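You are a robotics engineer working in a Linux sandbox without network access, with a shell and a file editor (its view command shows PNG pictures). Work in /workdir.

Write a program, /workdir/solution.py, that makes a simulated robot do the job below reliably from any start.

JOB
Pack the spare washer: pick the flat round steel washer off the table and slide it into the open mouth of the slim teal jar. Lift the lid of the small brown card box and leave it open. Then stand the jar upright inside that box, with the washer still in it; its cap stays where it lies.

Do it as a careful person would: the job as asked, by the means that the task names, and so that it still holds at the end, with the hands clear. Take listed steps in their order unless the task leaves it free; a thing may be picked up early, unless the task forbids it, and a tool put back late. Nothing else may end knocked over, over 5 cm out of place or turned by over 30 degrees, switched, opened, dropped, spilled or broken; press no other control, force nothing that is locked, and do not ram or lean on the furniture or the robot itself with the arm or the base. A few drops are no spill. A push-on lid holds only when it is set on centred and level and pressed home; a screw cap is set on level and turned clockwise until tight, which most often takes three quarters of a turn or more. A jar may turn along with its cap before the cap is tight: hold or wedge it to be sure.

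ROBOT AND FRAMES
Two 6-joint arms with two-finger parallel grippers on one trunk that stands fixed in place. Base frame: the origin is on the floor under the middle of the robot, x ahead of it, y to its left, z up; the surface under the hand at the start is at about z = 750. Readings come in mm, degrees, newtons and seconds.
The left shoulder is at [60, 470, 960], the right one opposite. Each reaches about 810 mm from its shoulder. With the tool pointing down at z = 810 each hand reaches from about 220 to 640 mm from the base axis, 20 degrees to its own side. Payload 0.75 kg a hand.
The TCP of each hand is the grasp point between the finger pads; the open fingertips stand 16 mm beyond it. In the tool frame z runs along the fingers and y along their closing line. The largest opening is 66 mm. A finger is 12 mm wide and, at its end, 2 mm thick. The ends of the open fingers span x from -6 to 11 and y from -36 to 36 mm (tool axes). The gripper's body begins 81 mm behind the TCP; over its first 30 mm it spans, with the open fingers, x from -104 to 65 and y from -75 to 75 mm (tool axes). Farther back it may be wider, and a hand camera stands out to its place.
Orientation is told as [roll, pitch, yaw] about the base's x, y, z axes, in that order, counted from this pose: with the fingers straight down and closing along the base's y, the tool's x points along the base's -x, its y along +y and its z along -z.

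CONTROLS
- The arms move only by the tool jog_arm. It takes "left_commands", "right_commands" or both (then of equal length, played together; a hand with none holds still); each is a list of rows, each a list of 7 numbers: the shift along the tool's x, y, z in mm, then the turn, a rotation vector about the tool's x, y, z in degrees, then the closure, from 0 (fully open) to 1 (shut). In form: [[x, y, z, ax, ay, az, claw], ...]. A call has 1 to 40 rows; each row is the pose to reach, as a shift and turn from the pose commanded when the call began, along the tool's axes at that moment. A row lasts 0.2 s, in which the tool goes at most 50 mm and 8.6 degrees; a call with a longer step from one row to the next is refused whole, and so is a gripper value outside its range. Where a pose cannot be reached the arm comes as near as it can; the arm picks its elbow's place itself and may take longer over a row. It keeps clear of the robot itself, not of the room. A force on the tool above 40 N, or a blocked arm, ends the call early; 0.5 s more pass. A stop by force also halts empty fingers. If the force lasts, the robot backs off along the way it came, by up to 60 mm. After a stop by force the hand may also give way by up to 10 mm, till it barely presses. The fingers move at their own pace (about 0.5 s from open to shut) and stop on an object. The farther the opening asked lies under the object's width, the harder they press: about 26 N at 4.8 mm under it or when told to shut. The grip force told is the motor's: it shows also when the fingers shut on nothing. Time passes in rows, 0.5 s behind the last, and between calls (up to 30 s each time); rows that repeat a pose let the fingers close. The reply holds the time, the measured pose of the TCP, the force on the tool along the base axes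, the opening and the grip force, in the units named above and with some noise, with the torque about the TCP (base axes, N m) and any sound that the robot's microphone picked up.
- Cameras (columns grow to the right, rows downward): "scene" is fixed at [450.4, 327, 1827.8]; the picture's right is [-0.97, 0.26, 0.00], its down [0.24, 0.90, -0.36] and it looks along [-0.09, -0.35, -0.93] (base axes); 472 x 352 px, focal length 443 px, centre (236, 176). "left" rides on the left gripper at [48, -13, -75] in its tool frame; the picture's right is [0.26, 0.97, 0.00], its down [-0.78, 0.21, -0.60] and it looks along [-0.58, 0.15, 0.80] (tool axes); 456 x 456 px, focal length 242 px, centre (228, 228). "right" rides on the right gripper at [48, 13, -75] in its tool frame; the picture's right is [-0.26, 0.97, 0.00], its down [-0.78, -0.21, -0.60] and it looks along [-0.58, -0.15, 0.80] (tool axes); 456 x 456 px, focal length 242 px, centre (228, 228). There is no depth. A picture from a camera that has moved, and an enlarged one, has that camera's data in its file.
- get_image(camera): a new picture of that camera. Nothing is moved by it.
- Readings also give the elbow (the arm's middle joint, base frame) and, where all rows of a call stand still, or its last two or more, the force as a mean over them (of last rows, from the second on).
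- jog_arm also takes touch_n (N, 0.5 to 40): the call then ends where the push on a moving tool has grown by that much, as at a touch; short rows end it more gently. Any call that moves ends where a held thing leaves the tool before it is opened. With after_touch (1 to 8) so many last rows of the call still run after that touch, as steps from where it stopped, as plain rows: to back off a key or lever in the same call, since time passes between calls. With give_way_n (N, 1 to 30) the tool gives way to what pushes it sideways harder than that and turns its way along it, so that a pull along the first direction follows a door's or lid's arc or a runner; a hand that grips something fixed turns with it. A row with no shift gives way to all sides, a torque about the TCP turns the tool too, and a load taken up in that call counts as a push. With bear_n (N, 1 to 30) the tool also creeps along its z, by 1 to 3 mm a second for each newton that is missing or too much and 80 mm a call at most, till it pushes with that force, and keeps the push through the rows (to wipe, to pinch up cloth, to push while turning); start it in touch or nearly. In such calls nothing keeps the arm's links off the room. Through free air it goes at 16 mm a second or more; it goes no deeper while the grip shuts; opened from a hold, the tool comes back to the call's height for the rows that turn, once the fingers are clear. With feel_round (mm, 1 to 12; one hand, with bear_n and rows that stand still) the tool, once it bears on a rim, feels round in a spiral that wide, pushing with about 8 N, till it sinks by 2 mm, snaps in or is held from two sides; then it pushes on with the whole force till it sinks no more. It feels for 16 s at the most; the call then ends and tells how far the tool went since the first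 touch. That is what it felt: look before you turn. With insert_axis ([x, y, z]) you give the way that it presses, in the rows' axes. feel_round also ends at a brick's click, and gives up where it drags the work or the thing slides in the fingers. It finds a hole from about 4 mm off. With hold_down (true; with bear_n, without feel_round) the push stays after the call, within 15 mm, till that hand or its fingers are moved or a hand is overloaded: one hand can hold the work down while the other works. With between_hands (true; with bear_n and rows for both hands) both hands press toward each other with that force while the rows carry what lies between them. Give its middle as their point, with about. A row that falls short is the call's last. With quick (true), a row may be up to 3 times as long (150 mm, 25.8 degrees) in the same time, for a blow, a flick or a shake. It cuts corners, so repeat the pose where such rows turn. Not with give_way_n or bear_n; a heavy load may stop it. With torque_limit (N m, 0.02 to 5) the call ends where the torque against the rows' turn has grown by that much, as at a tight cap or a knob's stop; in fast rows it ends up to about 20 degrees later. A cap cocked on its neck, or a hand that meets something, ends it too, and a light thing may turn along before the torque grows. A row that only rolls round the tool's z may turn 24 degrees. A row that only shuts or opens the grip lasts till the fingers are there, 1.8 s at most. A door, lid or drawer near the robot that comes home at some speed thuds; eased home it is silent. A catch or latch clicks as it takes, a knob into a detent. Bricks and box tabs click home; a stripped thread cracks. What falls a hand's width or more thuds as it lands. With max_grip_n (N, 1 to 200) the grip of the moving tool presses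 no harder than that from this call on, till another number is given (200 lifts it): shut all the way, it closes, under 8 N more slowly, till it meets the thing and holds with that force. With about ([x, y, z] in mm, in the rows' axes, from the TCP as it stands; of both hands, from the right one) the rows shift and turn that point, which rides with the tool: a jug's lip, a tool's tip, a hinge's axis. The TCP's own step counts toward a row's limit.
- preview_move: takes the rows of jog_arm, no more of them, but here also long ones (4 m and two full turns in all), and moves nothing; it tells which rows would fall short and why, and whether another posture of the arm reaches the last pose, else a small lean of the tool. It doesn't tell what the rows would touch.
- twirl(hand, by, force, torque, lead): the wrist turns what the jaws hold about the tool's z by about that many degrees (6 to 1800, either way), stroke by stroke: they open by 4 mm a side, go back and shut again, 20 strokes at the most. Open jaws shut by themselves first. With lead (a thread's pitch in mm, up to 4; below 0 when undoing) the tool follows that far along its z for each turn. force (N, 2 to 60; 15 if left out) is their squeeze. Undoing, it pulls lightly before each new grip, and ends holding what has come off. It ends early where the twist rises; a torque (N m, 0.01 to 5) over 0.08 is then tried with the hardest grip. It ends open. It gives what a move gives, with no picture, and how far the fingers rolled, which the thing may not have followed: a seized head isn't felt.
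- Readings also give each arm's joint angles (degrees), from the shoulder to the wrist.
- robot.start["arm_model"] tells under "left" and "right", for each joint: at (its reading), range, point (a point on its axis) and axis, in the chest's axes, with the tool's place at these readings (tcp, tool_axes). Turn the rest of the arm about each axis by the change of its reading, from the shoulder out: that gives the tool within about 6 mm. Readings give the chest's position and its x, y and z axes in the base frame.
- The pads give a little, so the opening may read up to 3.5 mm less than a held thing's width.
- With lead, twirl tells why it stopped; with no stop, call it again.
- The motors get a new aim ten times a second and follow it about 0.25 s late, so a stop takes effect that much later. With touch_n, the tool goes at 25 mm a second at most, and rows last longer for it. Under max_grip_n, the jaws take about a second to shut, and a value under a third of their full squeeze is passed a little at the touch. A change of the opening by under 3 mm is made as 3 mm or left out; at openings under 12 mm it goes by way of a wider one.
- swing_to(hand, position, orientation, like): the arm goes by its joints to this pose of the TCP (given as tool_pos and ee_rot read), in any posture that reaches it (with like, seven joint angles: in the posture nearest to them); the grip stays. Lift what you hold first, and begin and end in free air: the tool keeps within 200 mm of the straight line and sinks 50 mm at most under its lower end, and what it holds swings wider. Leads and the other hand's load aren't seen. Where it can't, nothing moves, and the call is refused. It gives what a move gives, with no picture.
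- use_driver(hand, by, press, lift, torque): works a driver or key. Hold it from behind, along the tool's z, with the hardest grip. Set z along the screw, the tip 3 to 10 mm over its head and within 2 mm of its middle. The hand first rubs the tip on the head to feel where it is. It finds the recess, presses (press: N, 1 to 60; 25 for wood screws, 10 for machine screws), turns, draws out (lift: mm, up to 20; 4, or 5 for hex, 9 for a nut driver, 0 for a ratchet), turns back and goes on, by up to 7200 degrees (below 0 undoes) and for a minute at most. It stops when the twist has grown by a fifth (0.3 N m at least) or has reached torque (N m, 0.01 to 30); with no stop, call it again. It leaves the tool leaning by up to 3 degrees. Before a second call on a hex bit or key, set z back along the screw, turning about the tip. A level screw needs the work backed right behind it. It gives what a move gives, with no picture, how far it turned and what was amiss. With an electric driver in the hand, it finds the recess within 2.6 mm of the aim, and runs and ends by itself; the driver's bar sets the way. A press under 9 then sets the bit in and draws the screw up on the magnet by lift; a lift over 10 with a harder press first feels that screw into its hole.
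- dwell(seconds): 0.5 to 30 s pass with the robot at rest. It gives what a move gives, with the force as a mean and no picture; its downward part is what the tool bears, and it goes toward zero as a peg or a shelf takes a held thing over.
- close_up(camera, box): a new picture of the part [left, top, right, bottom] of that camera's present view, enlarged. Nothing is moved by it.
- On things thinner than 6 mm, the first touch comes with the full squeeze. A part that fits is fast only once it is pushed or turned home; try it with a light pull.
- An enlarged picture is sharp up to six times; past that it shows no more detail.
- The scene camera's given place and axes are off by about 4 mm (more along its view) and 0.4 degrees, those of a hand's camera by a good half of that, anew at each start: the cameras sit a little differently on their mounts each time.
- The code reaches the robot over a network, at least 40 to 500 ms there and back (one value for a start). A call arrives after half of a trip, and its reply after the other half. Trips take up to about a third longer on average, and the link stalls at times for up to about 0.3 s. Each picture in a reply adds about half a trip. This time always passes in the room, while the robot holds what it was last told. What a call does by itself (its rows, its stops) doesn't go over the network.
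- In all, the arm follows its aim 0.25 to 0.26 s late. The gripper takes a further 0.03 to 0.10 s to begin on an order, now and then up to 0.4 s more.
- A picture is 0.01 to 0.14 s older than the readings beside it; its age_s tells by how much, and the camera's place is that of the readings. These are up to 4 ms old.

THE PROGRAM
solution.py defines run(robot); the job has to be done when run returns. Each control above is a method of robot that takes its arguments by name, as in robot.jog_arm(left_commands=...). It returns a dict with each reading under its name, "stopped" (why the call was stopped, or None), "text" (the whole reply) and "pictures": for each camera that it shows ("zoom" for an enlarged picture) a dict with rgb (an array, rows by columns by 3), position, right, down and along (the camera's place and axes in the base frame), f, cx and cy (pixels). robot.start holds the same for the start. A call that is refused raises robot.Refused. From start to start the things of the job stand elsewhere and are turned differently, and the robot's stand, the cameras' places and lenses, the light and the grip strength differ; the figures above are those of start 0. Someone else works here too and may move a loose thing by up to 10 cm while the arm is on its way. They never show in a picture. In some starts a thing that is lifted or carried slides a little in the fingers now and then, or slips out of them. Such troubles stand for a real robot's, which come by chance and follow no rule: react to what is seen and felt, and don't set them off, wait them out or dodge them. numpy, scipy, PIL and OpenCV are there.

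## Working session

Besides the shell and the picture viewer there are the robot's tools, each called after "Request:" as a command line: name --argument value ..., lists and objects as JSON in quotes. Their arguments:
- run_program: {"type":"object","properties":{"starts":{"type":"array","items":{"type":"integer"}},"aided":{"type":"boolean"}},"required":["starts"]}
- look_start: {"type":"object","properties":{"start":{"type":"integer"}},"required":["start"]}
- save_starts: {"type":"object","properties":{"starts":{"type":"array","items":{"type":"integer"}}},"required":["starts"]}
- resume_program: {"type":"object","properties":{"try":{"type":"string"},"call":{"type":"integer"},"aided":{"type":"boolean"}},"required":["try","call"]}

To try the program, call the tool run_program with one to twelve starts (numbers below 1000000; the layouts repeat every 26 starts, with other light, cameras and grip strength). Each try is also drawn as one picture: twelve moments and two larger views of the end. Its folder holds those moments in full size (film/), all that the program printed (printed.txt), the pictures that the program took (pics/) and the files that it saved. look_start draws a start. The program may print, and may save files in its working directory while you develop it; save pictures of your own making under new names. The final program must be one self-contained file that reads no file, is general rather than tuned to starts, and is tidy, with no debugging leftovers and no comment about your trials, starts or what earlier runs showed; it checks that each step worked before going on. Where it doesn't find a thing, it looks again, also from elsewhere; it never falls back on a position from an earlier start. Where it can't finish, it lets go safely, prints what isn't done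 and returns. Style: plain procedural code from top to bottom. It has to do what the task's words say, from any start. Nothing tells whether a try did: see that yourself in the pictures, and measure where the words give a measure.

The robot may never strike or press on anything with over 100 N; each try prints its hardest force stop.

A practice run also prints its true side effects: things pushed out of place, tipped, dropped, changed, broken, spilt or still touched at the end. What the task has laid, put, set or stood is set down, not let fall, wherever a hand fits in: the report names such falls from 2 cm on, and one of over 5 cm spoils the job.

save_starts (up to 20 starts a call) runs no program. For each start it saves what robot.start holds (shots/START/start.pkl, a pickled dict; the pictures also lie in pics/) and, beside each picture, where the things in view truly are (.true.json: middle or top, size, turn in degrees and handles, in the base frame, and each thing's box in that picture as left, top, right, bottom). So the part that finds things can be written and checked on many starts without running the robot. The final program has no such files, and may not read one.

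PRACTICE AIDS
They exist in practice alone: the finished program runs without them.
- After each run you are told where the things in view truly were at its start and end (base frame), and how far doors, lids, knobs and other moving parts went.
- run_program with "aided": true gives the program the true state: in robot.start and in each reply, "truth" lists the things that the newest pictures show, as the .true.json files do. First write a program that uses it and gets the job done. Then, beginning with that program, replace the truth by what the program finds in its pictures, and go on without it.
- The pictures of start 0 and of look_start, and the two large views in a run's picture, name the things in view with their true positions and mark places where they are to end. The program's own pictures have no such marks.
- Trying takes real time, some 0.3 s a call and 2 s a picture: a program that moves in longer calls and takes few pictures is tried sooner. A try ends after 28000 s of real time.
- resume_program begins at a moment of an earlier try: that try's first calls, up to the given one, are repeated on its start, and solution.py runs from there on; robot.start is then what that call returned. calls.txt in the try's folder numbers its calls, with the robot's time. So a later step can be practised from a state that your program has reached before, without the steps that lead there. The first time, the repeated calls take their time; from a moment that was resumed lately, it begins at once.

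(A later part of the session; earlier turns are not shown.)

```bash
cd /workdir; cat src/c_arm.py src/d_look.py
```

```text
# ---------------------------------------------------------------- the arm's geometry

def shoulder_of(hand):
    return np.array([60.0, -470.0 * SIDE[hand], 960.0])


def arm_points(hand, joints):
    """The elbow, the wrist and the tool's pose at these joint angles."""
    waist, shoulder, elbow, forearm, wrist, roll = joints
    upper = rot_z(SIDE[hand] * waist) @ rot_y(shoulder)
    lower = upper @ rot_y(elbow)
    tool = lower @ rot_z(SIDE[hand] * forearm) @ rot_y(wrist) @ rot_z(SIDE[hand] * roll)
    at_elbow = shoulder_of(hand) + upper @ [ELBOW_OFFSET, 0, UPPER_ARM]
    at_wrist = at_elbow + FOREARM * lower[:, 2]
    return at_elbow, at_wrist, (at_wrist + WRIST_TO_TCP * tool[:, 2], tool)


def tool_at(hand, joints):
    return arm_points(hand, joints)[2]


def joints_for(hand, pose):
    """The joint angles for a tool pose, with the wrist bent downward; None if it is too far."""
    to_wrist = pose[0] - WRIST_TO_TCP * pose[1][:, 2] - shoulder_of(hand)
    upper, crank = np.hypot(UPPER_ARM, ELBOW_OFFSET), np.arctan2(ELBOW_OFFSET, UPPER_ARM)
    cosine = (to_wrist @ to_wrist - upper ** 2 - FOREARM ** 2) / (2 * upper * FOREARM)
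    if abs(cosine) > 1:
        return None
    bend = np.arccos(cosine)
    rise = np.arctan2(np.hypot(*to_wrist[:2]), to_wrist[2])
    shoulder = np.degrees(rise - np.arctan2(FOREARM * np.sin(bend), upper + FOREARM * cosine) - crank)
    elbow, waist = np.degrees(bend + crank), heading(to_wrist)
    rest = (rot_z(waist) @ rot_y(shoulder + elbow)).T @ pose[1]
    forearm, roll = heading(rest[:, 2]), heading([-rest[2, 0], rest[2, 1]])
    return np.array([SIDE[hand] * waist, shoulder, elbow, SIDE[hand] * forearm, tilt_of(rest), SIDE[hand] * roll])


def room_in(postures):
    """How well postures keep clear of the joints' ends, a stretched elbow and a straight wrist: 0 barely, 1.5 amply."""
    if any(joints is None for joints in postures):
        return -1.0
    joints = np.array(postures)
    _, _, elbow, forearm, wrist, _ = joints.T
    ends = np.minimum(joints - JOINT_LOW, JOINT_HIGH - joints).min(1)
    return np.min([ends / 8, (elbow - 17) / 28, (wrist - 4) / 10, (125 - abs(forearm)) / 20])


def cheapest(options, *rooms):
    """The best of options that come as (cost, ...), where want of room by any of the measures in rooms costs too."""
    best, least = None, np.inf
    for cost, *option in sorted(options, key=lambda option: option[0]):
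        if cost >= least:
            break
        room = 1.5
        for measure in rooms:
            room = min(room, measure(*option))
            if room < 0.3 or cost + 100 * (1.5 - room) ** 2 >= least:
                break
        else:
            best, least = option, cost + 100 * (1.5 - room) ** 2
            kept = room  # DEV
    best and print("chosen", [o for o in best if np.ndim(o) == 0], round(kept, 2))  # DEV
    return best


def strain(joints):
    """How far a posture is from an easy one."""
    return np.linalg.norm((joints - [0.0, 0.0, 90.0, 0.0, 60.0, 0.0]) * [0.2, 0.0, 0.5, 1.0, 0.5, 0.7])


def motor_lead(hand, joints, directions):
    """How far each motor's aim has to lead the joint for it to come to rest there."""
    _, wrist, (tcp, _) = arm_points(hand, joints)
    lever = np.linalg.norm((0.75 * wrist + 0.25 * tcp - shoulder_of(hand))[:2])
    rising = np.array([0.17, -0.15, 0.0, 0.12, 0.23, 0.2])
    falling = np.array([-0.17, -0.1 - 0.0053 * lever, -0.62, -0.08, -0.28, -0.2])
    return (rising + falling) / 2 + directions * (rising - falling) / 2


def hand_down(yaw, pitch=0.0):
    """Fingers down and closing level, then swung by pitch toward the heading yaw."""
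    return rot_z(yaw) @ rot_y(-pitch) @ TOOL_DOWN


def arm_balls(hand, pose, opening=FULL_OPENING, joints=None):
    """Balls (x, y, z, radius) that cover the hand and the forearm."""
    half = opening / 2
    balls = [[-68, 0, -104, 42], [42, 0, -88, 26], [0, 0, -110, 48], [0, 0, -155, 48], [0, 0, -200, 45]]
    for side in (-1, 1):
        balls += [[3, side * (half + 3), 10, 7], [2, side * (half + 7), -6, 11], [0, side * (half + 12), -26, 18],
                  [0, side * (half + 18), -58, 27], [-15, side * 52, -98, 28], [15, side * 52, -98, 28]]
    balls = np.array(balls, float)
    balls[:, :3] = placed(pose, balls[:, :3])
    if joints is not None:
        elbow, wrist, _ = arm_points(hand, joints)
        balls = np.vstack([balls, [[*(wrist + share * (elbow - wrist)), 42] for share in (0.2, 0.4, 0.6, 0.8, 1.0)]])
    return balls


def gap_to_jar(balls, jar):
    local = seen_from(jar, balls[:, :3])
    radial = np.hypot(local[:, 0], local[:, 1]) - JAR_R
    axial = abs(local[:, 2] - JAR_H / 2) - JAR_H / 2
    outside = np.hypot(np.maximum(radial, 0), np.maximum(axial, 0))
    return (outside + np.minimum(np.maximum(radial, axial), 0) - balls[:, 3]).min()


def gap_to_box(balls, box):
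    hinge = placed(box, [-BOX_X, 0, BOX_H]), box[1] @ rot_y(-box[2])
    gaps = []
    for pose, middle, half in ((box, [0, 0, BOX_H / 2], [BOX_X, BOX_Y, BOX_H / 2]),
                               (hinge, [LID_LENGTH / 2, 0, 0], [LID_LENGTH / 2, BOX_Y, CARD])):
        beyond = np.maximum(abs(seen_from(pose, balls[:, :3]) - middle) - half, 0)
        gaps.append((np.linalg.norm(beyond, axis=1) - balls[:, 3]).min())
    return min(gaps)


def gap_to_balls(balls, others):
    apart = np.linalg.norm(balls[:, None, :3] - others[None, :, :3], axis=-1)
    return (apart - balls[:, None, 3] - others[None, :, 3]).min()


# ---------------------------------------------------------------- moving an arm
# The state is one dict: the robot, its last readings, what is known of the things, and for
# each hand its motors' aim, its camera's mount and the error of its readings.

def other(hand):
    return "left" if hand == "right" else "right"


def read_pose(state, hand):
    readings = state["readings"]
    rotation = Rotation.from_euler("xyz", readings[hand + "_ee_rot"], degrees=True).as_matrix() @ TOOL_DOWN
    return np.array(readings[hand + "_tool_pos"], float), rotation


def read_joints(state, hand):
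    told = np.delete(np.array(state["readings"][hand + "_joint angles"], float), 2)
    finer = joints_for(hand, read_pose(state, hand))
    return finer if finer is not None and abs(finer - told).max() < 0.4 else told


def opening_of(state, hand):
    return state["readings"][hand + "_opening"]


def hand_pose(state, hand):
    """Where the tool really is, as far as the last look tells."""
    position, rotation = read_pose(state, hand)
    return position + state[hand]["shift"], state[hand]["twist"] @ rotation


def joints_to_reach(state, hand, pose):
    return joints_for(hand, (pose[0] - state[hand]["shift"], state[hand]["twist"].T @ pose[1]))


def postures_for(state, hand, poses):
    return [joints_to_reach(state, hand, pose) for pose in poses]


def pose_at_joints(state, hand, joints):
    position, rotation = tool_at(hand, joints)
    return position + state[hand]["shift"], state[hand]["twist"] @ rotation


def run_rows(state, hand, aims):
    """Sends motor aims as the rows of one call."""
    arm = state[hand]
    origin = tool_at(hand, arm["aim"])
    rows = []
    for aim in aims:
        position, rotation = tool_at(hand, aim)
        row = [*seen_from(origin, position), *turn_vector(origin[1].T @ rotation), arm["claw"]]
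        rows.append([float(value) for value in row])
    state["readings"] = state["robot"].jog_arm(**{hand + "_commands": rows})
    arm["aim"] = aims[-1]
    if state["readings"]["stopped"]:
        joints = read_joints(state, hand)
        arm["aim"], arm["directions"] = joints + 0.6 * motor_lead(hand, joints, 0), np.zeros(6)
    return state["readings"]["stopped"]


def play(state, hand, postures, gently):
    """Goes through these postures, one a row, leading each motor by its friction.

    The shoulder overshoots if its lead changes sides at once, so gently takes some rows for that.
    """
    arm = state[hand]
    last, aims = read_joints(state, hand), [arm["aim"]]
    for joints in postures:
        old_lead = motor_lead(hand, last, arm["directions"])
        arm["directions"] = np.clip(arm["directions"] + (joints - last) / 0.06, -1, 1)
        lead = motor_lead(hand, joints, arm["directions"])
        if gently and abs(lead - old_lead)[1] > 0.4:
            aims += [last + lead + (old_lead - lead) * 0.6 ** k for k in range(1, 7)]
        a, b = tool_at(hand, aims[-1]), tool_at(hand, joints + lead)
        count = 1 + int(max(np.linalg.norm(b[0] - a[0]) / 46, np.linalg.norm(turn_vector(a[1].T @ b[1])) / 8.2))
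        aims += list(np.linspace(aims[-1], joints + lead, count + 1)[1:])
        last = joints
    stopped = None
    for first in range(1, len(aims), 40):
        stopped = stopped or run_rows(state, hand, aims[first:first + 40])
    joints = read_joints(state, hand)
    likely_aim = joints + motor_lead(hand, joints, arm["directions"])
    arm["aim"] = arm["aim"] + 0.7 * (abs(arm["directions"]) == 1) * (likely_aim - arm["aim"])
    return stopped


def follow(state, hand, postures, gently=True):
    """Plays postures; returns why the arm stopped, if it did.

    A stretched arm reads its own friction as a force, so there it takes the way up again after such a stop.
    """
    for _ in range(6):
        stopped = play(state, hand, postures, gently)
        joints = read_joints(state, hand)
        if not stopped or "force" not in stopped or joints[2] > 70:
            break
        postures = postures[np.argmin(np.linalg.norm(postures - joints, axis=1)):]
    return stopped


def poses_between(start, end, speed):
    swing = turn_vector(end[1] @ start[1].T)
    count = 1 + int(max(np.linalg.norm(end[0] - start[0]), 5 * np.linalg.norm(swing)) / (0.2 * speed))
    return [(start[0] + share * (end[0] - start[0]), turn(share * swing) @ start[1])
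            for share in np.arange(1, count + 1) / count]


def glide(state, hand, poses, speed=60.0):
    """Moves the tool in straight lines through these poses, at a speed in mm a second."""
    path = [hand_pose(state, hand)]
    for pose in poses:
        path += poses_between(path[-1], pose, speed)
    postures = postures_for(state, hand, path[1:])
    if room_in(postures) < 0:
        raise Trouble("the %s hand cannot reach there" % hand)
    return follow(state, hand, postures)


def touch_down(state, hand, poses, speed):
    """Goes through poses that lie a little beyond what the tool meets, then takes that push off again."""
    if not glide(state, hand, poses, speed):
        arm, joints = state[hand], read_joints(state, hand)
        short = joints_to_reach(state, hand, poses[-1]) - joints
        run_rows(state, hand, [arm["aim"] - 0.7 * short] * 2)
        arm["aim"] = joints + motor_lead(hand, joints, arm["directions"]) + 0.3 * short


def nudge(state, hand, point, shift):
    """Shifts a point that rides with the tool by a few mm, sparing the joints with the most friction."""
    joints = read_joints(state, hand)
    ease = np.array([1.0, 0.0, 0.5, 1.0, 1.0, 0.3])
    slopes = np.array([placed(tool_at(hand, joints + step), point) - placed(tool_at(hand, joints), point)
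                       for step in np.diag(ease) / 100]) * 100 * MISS_WEIGHTS
    step = ease * (slopes @ np.linalg.solve(slopes.T @ slopes + 0.3 * np.eye(3), shift * MISS_WEIGHTS))
    return follow(state, hand, [joints + share * step for share in (0.3, 0.7, 1.0)])


def miss_of(state, hand, pose, point=(0, 0, TIP_Z)):
    """By how much a point that rides with the tool misses its place in a pose; height counts less."""
    return np.linalg.norm((placed(pose, point) - placed(hand_pose(state, hand), point)) * MISS_WEIGHTS)


def settle(state, hand, pose, tolerance=2.0, speed=60.0, point=(0, 0, TIP_Z)):
    """Goes to a pose and corrects what the soft joints leave over, at a point that rides with the tool."""
    for _ in range(5):
        now = hand_pose(state, hand)
        shift = placed(pose, point) - placed(now, point)
        if np.linalg.norm(shift) > 6 or np.linalg.norm(turn_vector(pose[1] @ now[1].T)) > 1.8:
            stopped = glide(state, hand, [pose], speed)
        elif miss_of(state, hand, pose, point) > tolerance:
            stopped = nudge(state, hand, point, shift)
        else:
            return
        print("      settle", hand, shift, "->", placed(pose, point) - placed(hand_pose(state, hand), point), turn_vector(pose[1] @ hand_pose(state, hand)[1].T))  # DEV
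        if stopped:
            raise Trouble("the %s hand has met something" % hand)


def set_fingers(state, hand, opening):
    """Opens or shuts the fingers with the arm at rest, anew if a force halts them; returns their opening."""
    state[hand]["claw"] = float(np.clip(1 - opening / FULL_OPENING, 0, 1))
    for _ in range(3):
        if not run_rows(state, hand, [state[hand]["aim"]] * 5):
            break
    return opening_of(state, hand)


def shut_on(state, hand, width, thing):
    """Shuts the fingers and checks that they hold something of this width."""
    opening = set_fingers(state, hand, 0)
    print("shut on", thing, opening)  # DEV
    if abs(opening - width) > 6:
        set_fingers(state, hand, width + 18)
        raise Trouble("the fingers did not catch the %s" % thing)


def clearance(state, hand, joints, table=True):
    """The least gap between an arm in this posture and the table, the things and the other arm."""
    balls = arm_balls(hand, pose_at_joints(state, hand, joints), opening_of(state, hand), joints)
    rest = arm_balls(other(hand), hand_pose(state, other(hand)), joints=read_joints(state, other(hand)))
    rest = np.vstack([rest, *state[other(hand)]["reserved"]])
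    ground = np.where(balls[:, 1] + balls[:, 3] > WORK_AREA[1][1], TABLE + CLUTTER_H, TABLE if table else 0.0)
    gaps = [(balls[:, 2] - balls[:, 3] - ground).min(), gap_to_balls(balls, rest) - 20]
    gaps += [gap_to_balls(balls, np.array([[*cap, TABLE, np.hypot(CAP_R, CAP_H)]])) for cap in state["caps"]]
    if state["jar"] is not None:
        gaps.append(gap_to_jar(balls, state["jar"]))
    if state["box"] is not None:
        gaps.append(gap_to_box(balls, state["box"]))
    return min(gaps)


def postures_between(hand, start, end, speed):
    poses = [tool_at(hand, start + share * (end - start)) for share in np.linspace(0, 1, 7)]
    longest = max(max(np.linalg.norm(b[0] - a[0]), 5 * np.linalg.norm(turn_vector(a[1].T @ b[1])))
                  for a, b in zip(poses, poses[1:]))
    count = 1 + int(6 * longest / (0.2 * speed))
    return [start + (end - start) * (k + 1) / count for k in range(count)]


def raised(hand, joints, height):
    """The posture with the shoulder drawn back till the fingers are at this height."""
    joints = joints.copy()
    while tool_at(hand, joints)[0][2] < height and joints[1] > -60:
        joints[1] -= 2.0
    return joints


def way_to(state, hand, goal, speed=180.0):
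    """Postures that lead to a goal, over or round the things if the direct way is not clear; None if none is."""
    start = read_joints(state, hand)
    wanted = min(45.0, clearance(state, hand, start) - 3, clearance(state, hand, goal) - 3)
    best, best_gap = None, min(wanted, 8.0) - 1e-3
    for via, height in product(([], [PARKED]), (0, 900, 1030, 1100, 1200)):
        stops = [start, raised(hand, start, height), *via, raised(hand, goal, height), goal]
        path = [joints for a, b in zip(stops, stops[1:]) if (a != b).any() for joints in postures_between(hand, a, b, speed)]
        gap = min([clearance(state, hand, joints) for joints in path], default=wanted)
        if gap > best_gap:
            best, best_gap = path, gap
        if gap >= wanted:
            break
    return best


def travel(state, hand, goal, speed=180.0):
    """Goes to a posture by the joints."""
    path = way_to(state, hand, goal, speed)
    if path is None:
        raise Trouble("the %s arm has no clear way" % hand)
    if path and follow(state, hand, path, gently=False):
        raise Trouble("the %s arm was stopped on its way" % hand)


def park(state, hand):
    """Takes an arm out of the scene camera's way: up and to its side, or with a load to where that came from."""
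    goal = state[hand]["loaded_at"] if holds(state, hand) else PARKED
    if abs(read_joints(state, hand) - goal).max() > 15:
        travel(state, hand, goal)


def new_state(robot):
    state = {"robot": robot, "readings": robot.start, "washer": None, "jar": None, "box": None, "caps": [],
             "held": None, "attempt": 0}
    for hand in SIDE:
        pose, camera = read_pose(state, hand), make_view(robot.start["pictures"][hand])
        joints = read_joints(state, hand)
        state[hand] = {"aim": joints + motor_lead(hand, joints, 0), "directions": np.zeros(6), "claw": 0.0,
                       "shift": np.zeros(3), "twist": np.eye(3), "calibrated": False, "reserved": [],
                       "camera": dict(camera, eye=seen_from(pose, camera["eye"]), axes=camera["axes"] @ pose[1])}
    state["scene"] = {"camera": make_view(robot.start["pictures"]["scene"])}
    return state


def holds(state, hand):
    """Whether the fingers are told to shut and stand apart on something."""
    return state[hand]["claw"] == 1.0 and opening_of(state, hand) > 12


# ---------------------------------------------------------------- looking

OUTLINES = {"washer": washer_outline, "jar": jar_outline, "box": box_outline}
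LEAST_SHARE = {"washer": 0.6, "jar": 0.5, "box": 0.6}
FINDERS = {"washer": washer_places, "jar": jar_places, "box": box_places}


def corners_of(thing, pose):
    """Points of the base frame whose hull covers a thing."""
    if thing == "box":
        return placed(pose, np.concatenate(box_parts(pose[2])))
    radius, height = (JAR_R, JAR_H) if thing == "jar" else (WASHER_R, WASHER_H)
    return placed(pose, np.concatenate([circle(radius, z, np.arange(0, 360, 20.0))[0] for z in (0.0, height)]))


def camera_now(state, name):
    """The whole view of a camera as it stands now, without a new picture."""
    camera = state[name]["camera"]
    if name == "scene":
        return camera
    pose = hand_pose(state, name)
    return dict(camera, eye=placed(pose, camera["eye"]), axes=camera["axes"] @ pose[1].T)


def finger_corners(opening):
    corners = np.vstack([FINGER_OUTLINE, FINGER_ROOT]) - [0, (FULL_OPENING - opening) / 2, 0]
    return [corners * [1, side, 1] for side in (-1, 1)]


def take_view(state, name, around=None, margin=0.0):
    """A new view from a camera, enlarged round some points if they are given."""
    camera = camera_now(state, name)
    size = np.array(camera["hidden"].shape[::-1], float)
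    share = 1.0
    if around is not None:
        pixels = np.clip(project(camera, around), 0, size)
        pad = margin * camera["f"] / np.linalg.norm(np.mean(around, 0) - camera["eye"])
        share = max(((np.ptp(pixels, axis=0) + 2 * pad) / size).max(), 1 / 6)
    if share > 0.9:
        picture = state["robot"].get_image(camera=name)["pictures"][name]
    else:
        middle = np.clip((pixels.min(0) + pixels.max(0)) / 2, share * size / 2, size - share * size / 2)
        frame = [int(round(value)) for value in (*(middle - share * size / 2), *(middle + share * size / 2))]
        picture = state["robot"].close_up(camera=name, box=frame)["pictures"]["zoom"]
    view = make_view(picture, camera["eye"], camera["axes"])
    if name != "scene":
        pose = hand_pose(state, name)
        for finger in finger_corners(opening_of(state, name)):
            hide(view, placed(pose, finger), int(1 + view["f"] / (100 if state[name]["calibrated"] else 20)))
        if holds(state, name):
            hide(view, placed(pose, circle(WASHER_R + 2, TIP_Z, np.arange(0, 360, 30.0))[0] + [TIP_X, 0, 0]))
    return view


def calibrate_camera(state, hand):
    """Finds a hand camera's true mount from the outline of the open fingers."""
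    arm = state[hand]
    if arm["calibrated"] or opening_of(state, hand) < FULL_OPENING - 1:
        return
    camera = arm["camera"]
    view = make_view(state["robot"].get_image(camera=hand)["pictures"][hand], camera["eye"], camera["axes"])
    fingers, share = align([view], finger_outline, (np.zeros(3), np.eye(3)), camera["eye"],
                           [3, 3, 3, 0.25, 0.25, 0.25], search=7, reach=3)
    if share > 0.85:
        arm["camera"] = dict(camera, eye=seen_from(fingers, camera["eye"]), axes=camera["axes"] @ fingers[1])
        arm["calibrated"] = True


def carried_over(pose, old, new):
    """A pose after the move that takes the pose old to the pose new."""
    return placed(new, seen_from(old, pose[0])), new[1] @ old[1].T @ pose[1], *pose[2:]


def correct_hand(state, hand, thing, seen):
    """Takes the difference between where a thing seems to be and where it is as the hand's error.

    What is too much for that is put down to the thing: it has been moved.
    """
    position, rotation = read_pose(state, hand)
    known, arm = state[thing], state[hand]
    true = carried_over(hand_pose(state, hand), seen, known)
    yaw = turn_vector(true[1] @ rotation.T)[2]
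    moved = known[0], rot_z(np.clip(yaw, -7, 7) - yaw) @ known[1]
    shift = (carried_over(true, known, moved)[0] - position) * [1, 1, 0]
    moved = moved[0] - shift * max(0.0, 1 - 22 / max(np.linalg.norm(shift), 1)), moved[1], *seen[2:]
    true = carried_over(true, known, moved)
    arm["shift"], arm["twist"], state[thing] = true[0] - position, true[1] @ rotation.T, moved
    print("        error", hand, thing, arm["shift"], turn_vector(arm["twist"]), "tool", rotation.T @ turn_vector(arm["twist"]), "d", round(np.linalg.norm(position - known[0])), read_joints(state, hand).round())  # DEV


def fix_on(state, hand, thing, first=False):
    """Corrects the hand's pose from a close view of a thing; returns that view."""
    calibrate_camera(state, hand)
    known, tcp = state[thing], hand_pose(state, hand)[0]
    doubt = (22 + 0.1 * np.linalg.norm(known[0] - tcp)) if first else 10.0
    view = take_view(state, hand, corners_of(thing, known), doubt)
    tilt = 3.0 if first else 1.5
    spread = [doubt / 2] * 3 + [tilt, tilt, tilt * (thing == "box"), 2.0 * (thing == "box" and known[2] > 0)]
    seen, share = align([view], OUTLINES[thing], known, tcp, spread, search=doubt, reach=3 if thing == "washer" else 8)
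    note(view, thing, known, seen, share, "fix " + hand)  # DEV
    if share < LEAST_SHARE[thing]:
        raise Trouble("the %s is not where it was seen" % thing)
    correct_hand(state, hand, thing, seen)
    return view


def settle_on(state, hand, thing, pose, tolerance=2.0, speed=60.0):
    """Goes to a pose beside a thing and corrects it till a look confirms it."""
    start = state[thing]
    for _ in range(3):
        settle(state, hand, carried_over(pose, start, state[thing]), 0.7 * tolerance, speed)
        fix_on(state, hand, thing)
        miss = miss_of(state, hand, carried_over(pose, start, state[thing]))
        if miss < tolerance:
            break
    if miss > tolerance + 2.5:
        raise Trouble("the %s hand does not get to its place at the %s" % (hand, thing))


def posture_to_look(state, hand, eyes, target, sights=(2.0,), shown=None):
    """The easiest clear posture with the hand's camera at one of the eyes, which come as (cost, place).

    The target is seen ahead of the fingers (sight 2), between their tips (0) or further back.
    The points in shown have to be in the picture and clear of the fingers.
    The more attempts have failed, the less the costs count, so that the next look is from elsewhere.
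    """
    camera, options = dict(state[hand]["camera"], hidden=state[hand]["camera"]["hidden"].copy()), []
    for finger in finger_corners(FULL_OPENING):
        hide(camera, finger, 6)
    dice = np.random.default_rng(state["attempt"])
    eyes = [(cost + 8 * state["attempt"] * dice.random(), eye) for cost, eye in eyes]
    for sight in sights:
        line = frame_along(camera["axes"][2] + [0, 0, sight])
        for cost, eye in eyes:
            for spin in range(0, 360, 20):
                rotation = frame_along(target - eye) @ rot_z(spin) @ line.T
                pose = eye - rotation @ camera["eye"], rotation
                if shown is not None and not in_sight(camera, project(camera, seen_from(pose, shown))).all():
                    continue
                joints = joints_to_reach(state, hand, pose)
                if room_in([joints]) > 1:
                    options.append((cost + strain(joints) / 4, joints))
    ranked = (joints for _, joints in sorted(options, key=lambda option: option[0]))
    clear = (joints for joints in ranked if clearance(state, hand, joints) > 30)
    return next((joints for joints in islice(clear, 30) if way_to(state, hand, joints) is not None), None)


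def go_to_look(state, hands, eyes, target, **options):
    """Takes the first of these hands that can get the view to its place; returns that hand."""
    for hand in hands:
        joints = posture_to_look(state, hand, eyes, target, **options)
        if joints is not None:
            travel(state, hand, joints)
            return hand
        park(state, hand)
    raise Trouble("no camera can get a view")


def eye_at(target, azimuth, elevation, distance):
    return target + rot_z(azimuth) @ rot_y(-elevation) @ [distance, 0, 0]


# ---------------------------------------------------------------- searching

def likely_poses(state, thing, place):
    """Poses in which a thing may stand at a place, each with how unlikely it is after what was last seen."""
    if thing != "box":
        return [(on_table(place), 0.0)]
    if state["box"] is None:
        return [((*on_table(place, yaw), 0.0), 0.0) for yaw in range(0, 360, 20)]
    yaw, lid = heading(state["box"][1][:, 0]), state["box"][2]
    return [((*on_table(place, yaw + turned), angle), abs(turned) / 600 + 0.1 * (angle != lid))
            for turned in sorted(range(-160, 181, 20), key=abs) for angle in dict.fromkeys((lid, 0.0, 60.0, 120.0))]


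def search_view(state, name, thing, least=0.6):
    """Looks for a thing anywhere in a camera's view and checks each likely place close up."""
    tilt, is_box = 0.4 if name == "scene" else 3.0, thing == "box"
    best, best_score = None, least
    for place in FINDERS[thing](take_view(state, name)):
        guesses = likely_poses(state, thing, place)
        view = take_view(state, name, corners_of(thing, guesses[0][0]), 50 if is_box else 15)
        for guess, doubt in guesses:
            if 1 - doubt <= best_score:
                continue
            pose, share = align([view], OUTLINES[thing], guess, guess[0], [20, 20, 3 * tilt, tilt, tilt, 12, 8 * any(guess[2:])],
                                search=30 if is_box else 10, reach=3 if thing == "washer" else 8)
            if share - doubt > best_score:
                best, best_score = (*on_table(pose[0], heading(pose[1][:, 0])), *guess[2:]), share - doubt
                kept = view, thing, guess, pose, share, "search " + name  # DEV
        if best_score > 0.75:
            break
    best and note(*kept)  # DEV
    return best


def free_hands(state):
    return [hand for hand in SIDE if not holds(state, hand)]


def find_from_above(state, thing):
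    """Looks for a thing with the scene camera, if need be with the arms out of its way."""
    found = search_view(state, "scene", thing, 0.75)
    if found is None:
        for hand in SIDE:
            park(state, hand)
        found = search_view(state, "scene", thing)
    if found is not None:
        state[thing] = found
    return found is not None


def find_with_hands(state, thing):
    """Looks over the table with the hands' cameras."""
    for x, y in ((330, -220), (560, -220), (400, 20), (620, 20), (360, 260), (600, 260)):
        target = np.array([x, y, TABLE])
        eyes = [(90 - elevation, eye_at(target, azimuth, elevation, 400))
                for elevation in (80, 65, 50) for azimuth in range(120, 241, 30)]
        try:
            hand = go_to_look(state, free_hands(state), eyes, target)
        except Trouble:
            continue
        found = search_view(state, hand, thing)
        park(state, hand)
        if found is not None:
            state[thing] = found
            return
    raise Trouble("the %s is nowhere to be seen" % thing)


def find(state, thing):
    if not find_from_above(state, thing):
        find_with_hands(state, thing)


def find_jar_and_cap(state):
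    """Finds the jar, and whatever else may be its cap, which is only to be kept clear of."""
    find(state, "jar")
    view = take_view(state, "scene")
    hide(view, corners_of("jar", state["jar"]))
    state["caps"] = cap_places(view)
    print("caps", state["caps"])  # DEV
```

```bash
cd /workdir; cat src/e_washer.py src/f_lid.py
```

```text
# ---------------------------------------------------------------- the washer

def tips_at(point, rotation, tip_x=TIP_X):
    """The tool's pose with the middle between the fingertips at a point."""
    return point - rotation @ [tip_x, 0, TIP_Z], rotation


def plan_reach(state, hands, thing, heights, pitches):
    """The hand and its rotation that reach these heights over a thing's foot most steeply and keep clear."""
    point, others = state[thing][0], dict(state, **{thing: None})
    options = [(100 * hands.index(hand) + abs(swing) + 3 * pitch + abs(spin) / 3, hand,
                swing, pitch, spin,  # DEV
                hand_down(heading(point - shoulder_of(hand)) + swing + spin, pitch))
               for hand in hands for swing in range(-60, 61, 20) for pitch in pitches
               for spin in ((0,) if pitch else range(-120, 121, 30))]

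    def postures(hand, rotation):
        return postures_for(state, hand, [tips_at(point + height * UP, rotation) for height in heights])

    plan = cheapest(options, lambda hand, *way: room_in(postures(hand, way[-1])),
                    lambda hand, *way: min(clearance(others, hand, joints, False) for joints in postures(hand, way[-1])) / 25)
    if plan is None:
        raise Trouble("no hand can reach the %s" % thing)
    return plan[0], plan[-1]


def pick_up_washer(state):
    """Pinches the washer by its rim, with the fingertips on the table."""
    hand, rotation = plan_reach(state, ["right", "left"], "washer", (110, 50, -4), range(0, 51, 5))
    low_corner = TIP_X + min(3.5, -20 * rotation[2, 0])

    def over(height):
        return tips_at(state["washer"][0] + height * UP, rotation, low_corner)

    travel(state, hand, joints_to_reach(state, hand, over(110)))
    fix_on(state, hand, "washer", first=True)
    settle(state, hand, over(50), 3.0)
    fix_on(state, hand, "washer")
    set_fingers(state, hand, 42)
    for _ in range(3):
        settle_on(state, hand, "washer", over(10), 2.0)
        touch_down(state, hand, [over(-4)], 20)
        fix_on(state, hand, "washer")
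        miss = placed(hand_pose(state, hand), [low_corner, 0, TIP_Z]) - state["washer"][0]
        print("washer miss", miss @ rot_z(heading(rotation[:, 1]) - 90), state["readings"][hand + "_contact_force"])  # DEV
        if abs(miss @ np.cross(UP, rotation[:, 1])) < 2.0 and abs(miss @ rotation[:, 1]) < 6 and miss[2] < 2.0:
            break
    shut_on(state, hand, 2 * WASHER_R, "washer")
    state[hand]["loaded_at"] = joints_to_reach(state, hand, over(30))
    glide(state, hand, [over(30)], 30)
    if not holds(state, hand):
        raise Trouble("the washer slipped out of the fingers")


def lay_washer_back(state, hand):
    travel(state, hand, state[hand]["loaded_at"], 120)
    position, rotation = hand_pose(state, hand)
    glide(state, hand, [(position - 30 * UP, rotation)], 20)
    set_fingers(state, hand, 42)


def slide_washer_in(state, hand):
    """Lowers the washer into the jar's mouth and lets it go there."""
    _, rotation = plan_reach(state, [hand], "jar", JAR_H + np.array([60, 25, -5]), range(20, 86, 5))

    def over(height):
        return tips_at(state["jar"][0] + (JAR_H + height) * UP, rotation)

    travel(state, hand, joints_to_reach(state, hand, over(60)), 120)
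    fix_on(state, hand, "jar", first=True)
    settle_on(state, hand, "jar", over(25), 2.5)
    glide(state, hand, [over(np.interp(tilt_of(-rotation), [35, 85], [-4, 10]))], 30)
    if not holds(state, hand):
        raise Trouble("the washer slipped out of the fingers")
    set_fingers(state, hand, 32)
    glide(state, hand, [over(60)])
    set_fingers(state, hand, FULL_OPENING)


def washer_in_jar(state):
    """Looks down into the jar."""
    mouth = state["jar"][0] + JAR_H * UP
    hand = go_to_look(state, ["right", "left"], [(0, mouth + 145 * UP)], mouth, sights=(2.0, 0.0, -0.5))
    fix_on(state, hand, "jar", first=True)
    position, rotation = hand_pose(state, hand)
    aside = (state["jar"][0] - camera_now(state, hand)["eye"]) * [1, 1, 0]
    settle(state, hand, (position + aside, rotation))
    fix_on(state, hand, "jar")
    view = take_view(state, hand, placed(state["jar"], circle(JAR_R, 0.0, np.arange(0, 360, 45.0))[0]), 5)
    note(view, "jar", state["jar"], state["jar"], 0, "inside")  # DEV
    return washer_on_floor(view, state["jar"])


def put_washer_in_jar(state):
    find_jar_and_cap(state)
    if state["box"] is None:
        find(state, "box")
    if len(free_hands(state)) == 2:
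        if not find_from_above(state, "washer"):
            if washer_in_jar(state):
                return
            find_with_hands(state, "washer")
        pick_up_washer(state)
    slide_washer_in(state, next(hand for hand in SIDE if holds(state, hand)))
    if not washer_in_jar(state):
        raise Trouble("the washer is not seen in the jar")


# ---------------------------------------------------------------- the lid

LID_AJAR, LID_ENOUGH, LID_GOAL = 15.0, 110.0, 124.0


def view_box(state, hands):
    """Takes a camera to where it sees a long wall of the box from aslant; returns its hand."""
    box = state["box"]
    middle = box[0] + BOX_H * UP
    eyes = [(abs(abs(aside) - 25) / 3 + abs(distance - 300) / 20, eye_at(middle, heading(box[1][:, 0]) + wall + aside, 40, distance))
            for wall in (0, 180) for aside in range(-60, 61, 12) for distance in (240, 300, 380)]
    clear = [(cost, eye) for cost, eye in eyes
             if gap_to_jar(np.column_stack([np.linspace(eye, middle, 12), np.linspace(10, 60, 12)]), state["jar"]) > 0]
    return go_to_look(state, hands, clear, middle, shown=np.vstack([corners_of("box", (*box[:2], angle)) for angle in (0, 110)]))


def turned_round(box):
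    """The shut box the other way round under the same lid."""
    return placed(box, [LID_LENGTH - 2 * BOX_X, 0, 0]), rot_z(180) @ box[1], 0.0


def shows_label(view, box):
    """Whether the long wall of the shut box that faces a view bears the white label, as its front does."""
    facing = np.sign(seen_from(box, view["eye"])[0])
    wall = [[[facing * BOX_X, y, z] for y in range(-20, 21, 4)] for z in range(10, 27, 4)]
    lid = [[[x, y, BOX_H] for y in range(-40, 41, 10)] for x in range(-20, 21, 10)]
    wall, lid = (np.median(sample(view["maps"], project(view, placed(box, part))) @ WARM) for part in (wall, lid))
    print("label", wall, lid)  # DEV
    return wall < lid - 0.2


def inspect_box(state, hands):
    """Measures the lid's angle in a hand's view, and settles which way the box faces if it is shut."""
    hand = view_box(state, hands)
    box, tcp = state["box"], hand_pose(state, hand)[0]
    view = take_view(state, hand, np.vstack([corners_of("box", (*box[:2], angle)) for angle in (0, 70, LID_OPEN)]), 45)

    def fit(guess):
        return guess, *align([view], box_outline, guess, tcp, [20, 20, 20, 3, 3, 5, 10 * (guess[2] > 0)], search=45, reach=9)

    guesses = [(*box[:2], angle) for angle in range(0, int(LID_OPEN), 15)] + [turned_round(box)]
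    box, seen, share = max(map(fit, guesses), key=lambda fitted: fitted[2] + 0.1 * (abs(fitted[1][2] - box[2]) < 25))
    note(view, "box", box, seen, share, "inspect")  # DEV
    if seen[2] < 5:
        seen = *seen[:2], 0.0
        if shows_label(view, seen) != (seen_from(seen, view["eye"])[0] > 0):
            box, seen, share = fit(turned_round(box))
            note(view, "box", box, seen, share, "turned")  # DEV
    if share < 0.8 - 0.03 * state["attempt"]:
        raise Trouble("the box is not where it was seen")
    state["box"] = box
    correct_hand(state, hand, "box", seen)


def hook_rotation(azimuth, lean, tilt, side):
    """The hand leaning back toward an azimuth and tilted aside, with the finger on this side as the lower one."""
    y, _, z = (rot_z(azimuth) @ rot_y(lean) @ rot_x(tilt) * [side, 1, -1]).T
    return np.stack([np.cross(y, z), y, z], 1)


def hook_path(box, hand, azimuth, lean, more_lean, tilt, side):
    """Poses in which one open finger hooks under the lid's overhang and swings the lid up.

    The point of the finger that meets the lid follows the lid's arc, so the box is not dragged.
    The azimuth counts from the box's front; from aside the finger takes the lid's corner and only sets it ajar.
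    The poses are: two to look from, the entry, those along the arc, and one clear of the lid.
    """
    rotation, across = hook_rotation(azimuth, lean, tilt, side), np.sign(azimuth) * (BOX_Y - 12)
    face = np.array([[TIP_X + x + widening * back, side * (FULL_OPENING / 2 + 0.085 * back), TIP_Z - back]
                     for back in np.arange(40.0 if azimuth else 14.0) for x, widening in ((-5.1, -0.34), (5.2, 0.2))])
    tip = face[np.argmin(face @ rotation[2])]
    face = (face - tip) @ rotation.T + [0, across, 0]
    face = face[abs(face[:, 1]) < BOX_Y + 1]
    inset = BOX_X + 1.5 - face[:, 0].min()
    under = face[face[:, 0] + inset < LID_LENGTH - BOX_X]
    contact = under[np.argmax(under[:, 2])]
    to_tip, radius = [0, across, 0] - contact, BOX_X + inset + contact[0] if azimuth else LID_LENGTH
    tip_meets_lid = 85 - lean
    arc = [(lid_point(radius, contact[1], 0, angle) + rot_y(-max(0, angle - tip_meets_lid)) @ to_tip,
            hook_rotation(azimuth, lean + more_lean * (angle / LID_OPEN) ** 2, tilt, side))
           for angle in np.linspace(max(box[2] - 10, -4.0), *((34.0, 5) if azimuth else (LID_GOAL, 14)))]
    inward, back = unit(seen_from(box, shoulder_of(hand)) * [1, 1, 0]), unit(rotation[:, 2] * [0, -1, -1])
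    before = [(arc[0][0] + [12, 0, 0] + offset, arc[0][1])
              for offset in (115 * back + 20 * rotation[:, 0] + 30 * inward, 35 * back, 0)]
    after = [(arc[-1][0] + offset, arc[-1][1]) for offset in ([20, 0, 0], [20, 0, 0] - 35 * arc[-1][1][:, 2])]
    return [(placed(box, point - rotation @ tip), box[1] @ rotation) for point, rotation in before + arc + after]


def plan_hook(state):
    """The hand and the way to hook the lid that come most from its front and keep clear."""
    box, ways = state["box"], []
    least_lean = 24 if box[2] < LID_AJAR else max(0, 36 - int(box[2]))
    for lean, more_lean, side in product(range(least_lean, 61, 6), (0, 24), (-1, 1)):
        ways += [(abs(tilt) / 2 + 1.5 * abs(lean - 42) + more_lean / 2, 0, lean, more_lean, tilt, side)
                 for tilt in range(-50, 51, 10)]
        ways += [(100 + abs(azimuth) / 2 + abs(lean - 54), azimuth, lean, 0, 0, side)
                 for azimuth in (-105, -90, -75, -60, 60, 75, 90, 105) if box[2] < LID_AJAR and lean >= 30 and not more_lean]
    options = [(cost + 30 * (hand == "right") + 8 * state["attempt"] * np.sin(k * state["attempt"]), hand, *way)
               for hand in SIDE for k, (cost, *way) in enumerate(ways) if np.linalg.norm(box[0] - shoulder_of(hand)) < 880]

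    def postures(hand, *way):
        return postures_for(state, hand, hook_path(box, hand, *way))

    def room_to_move(*option):
        path = postures(*option)
        room = room_in(path)
        return min(room, (200 - abs(path[2][5])) / 70) if room > 0 and abs(np.diff(path, axis=0)).max() < 60 else -1

    plan = cheapest(options, room_to_move,
                    lambda hand, *way: min(clearance(dict(state, box=None), hand, joints) for joints in postures(hand, *way)) / 15)
    if plan is None:
        raise Trouble("no hand can reach under the lid")
    return plan


def swing_lid_up(state):
    hand, *way = plan_hook(state)
    travel(state, hand, joints_to_reach(state, hand, hook_path(state["box"], hand, *way)[0]))
    fix_on(state, hand, "box", first=True)
    settle(state, hand, hook_path(state["box"], hand, *way)[1], 3.0)
    fix_on(state, hand, "box")
    settle_on(state, hand, "box", hook_path(state["box"], hand, *way)[2], 2.0, 40)
    path = hook_path(state["box"], hand, *way)
    settle(state, hand, path[3], 1.8, 20)
    glide(state, hand, path[4:], 35)
    state["box"] = *state["box"][:2], 34.0 if way[0] else LID_GOAL
    return hand


def open_lid(state):
    """Swings the lid up, in several goes if need be.  After failed attempts a lid just past upright will do."""
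    hands = ["left", "right"]
    find_jar_and_cap(state)
    for swings_left in (2, 1, 0):
        find(state, "box")
        inspect_box(state, hands)
        print("lid", state["box"][2], true_box())  # DEV
        if state["box"][2] >= LID_ENOUGH - 3 * state["attempt"]:
            return
        if swings_left:
            hand = swing_lid_up(state)
            hands = [hand, other(hand)]
            back_off(state)
    raise Trouble("the lid stands at only %.0f degrees" % state["box"][2])
```

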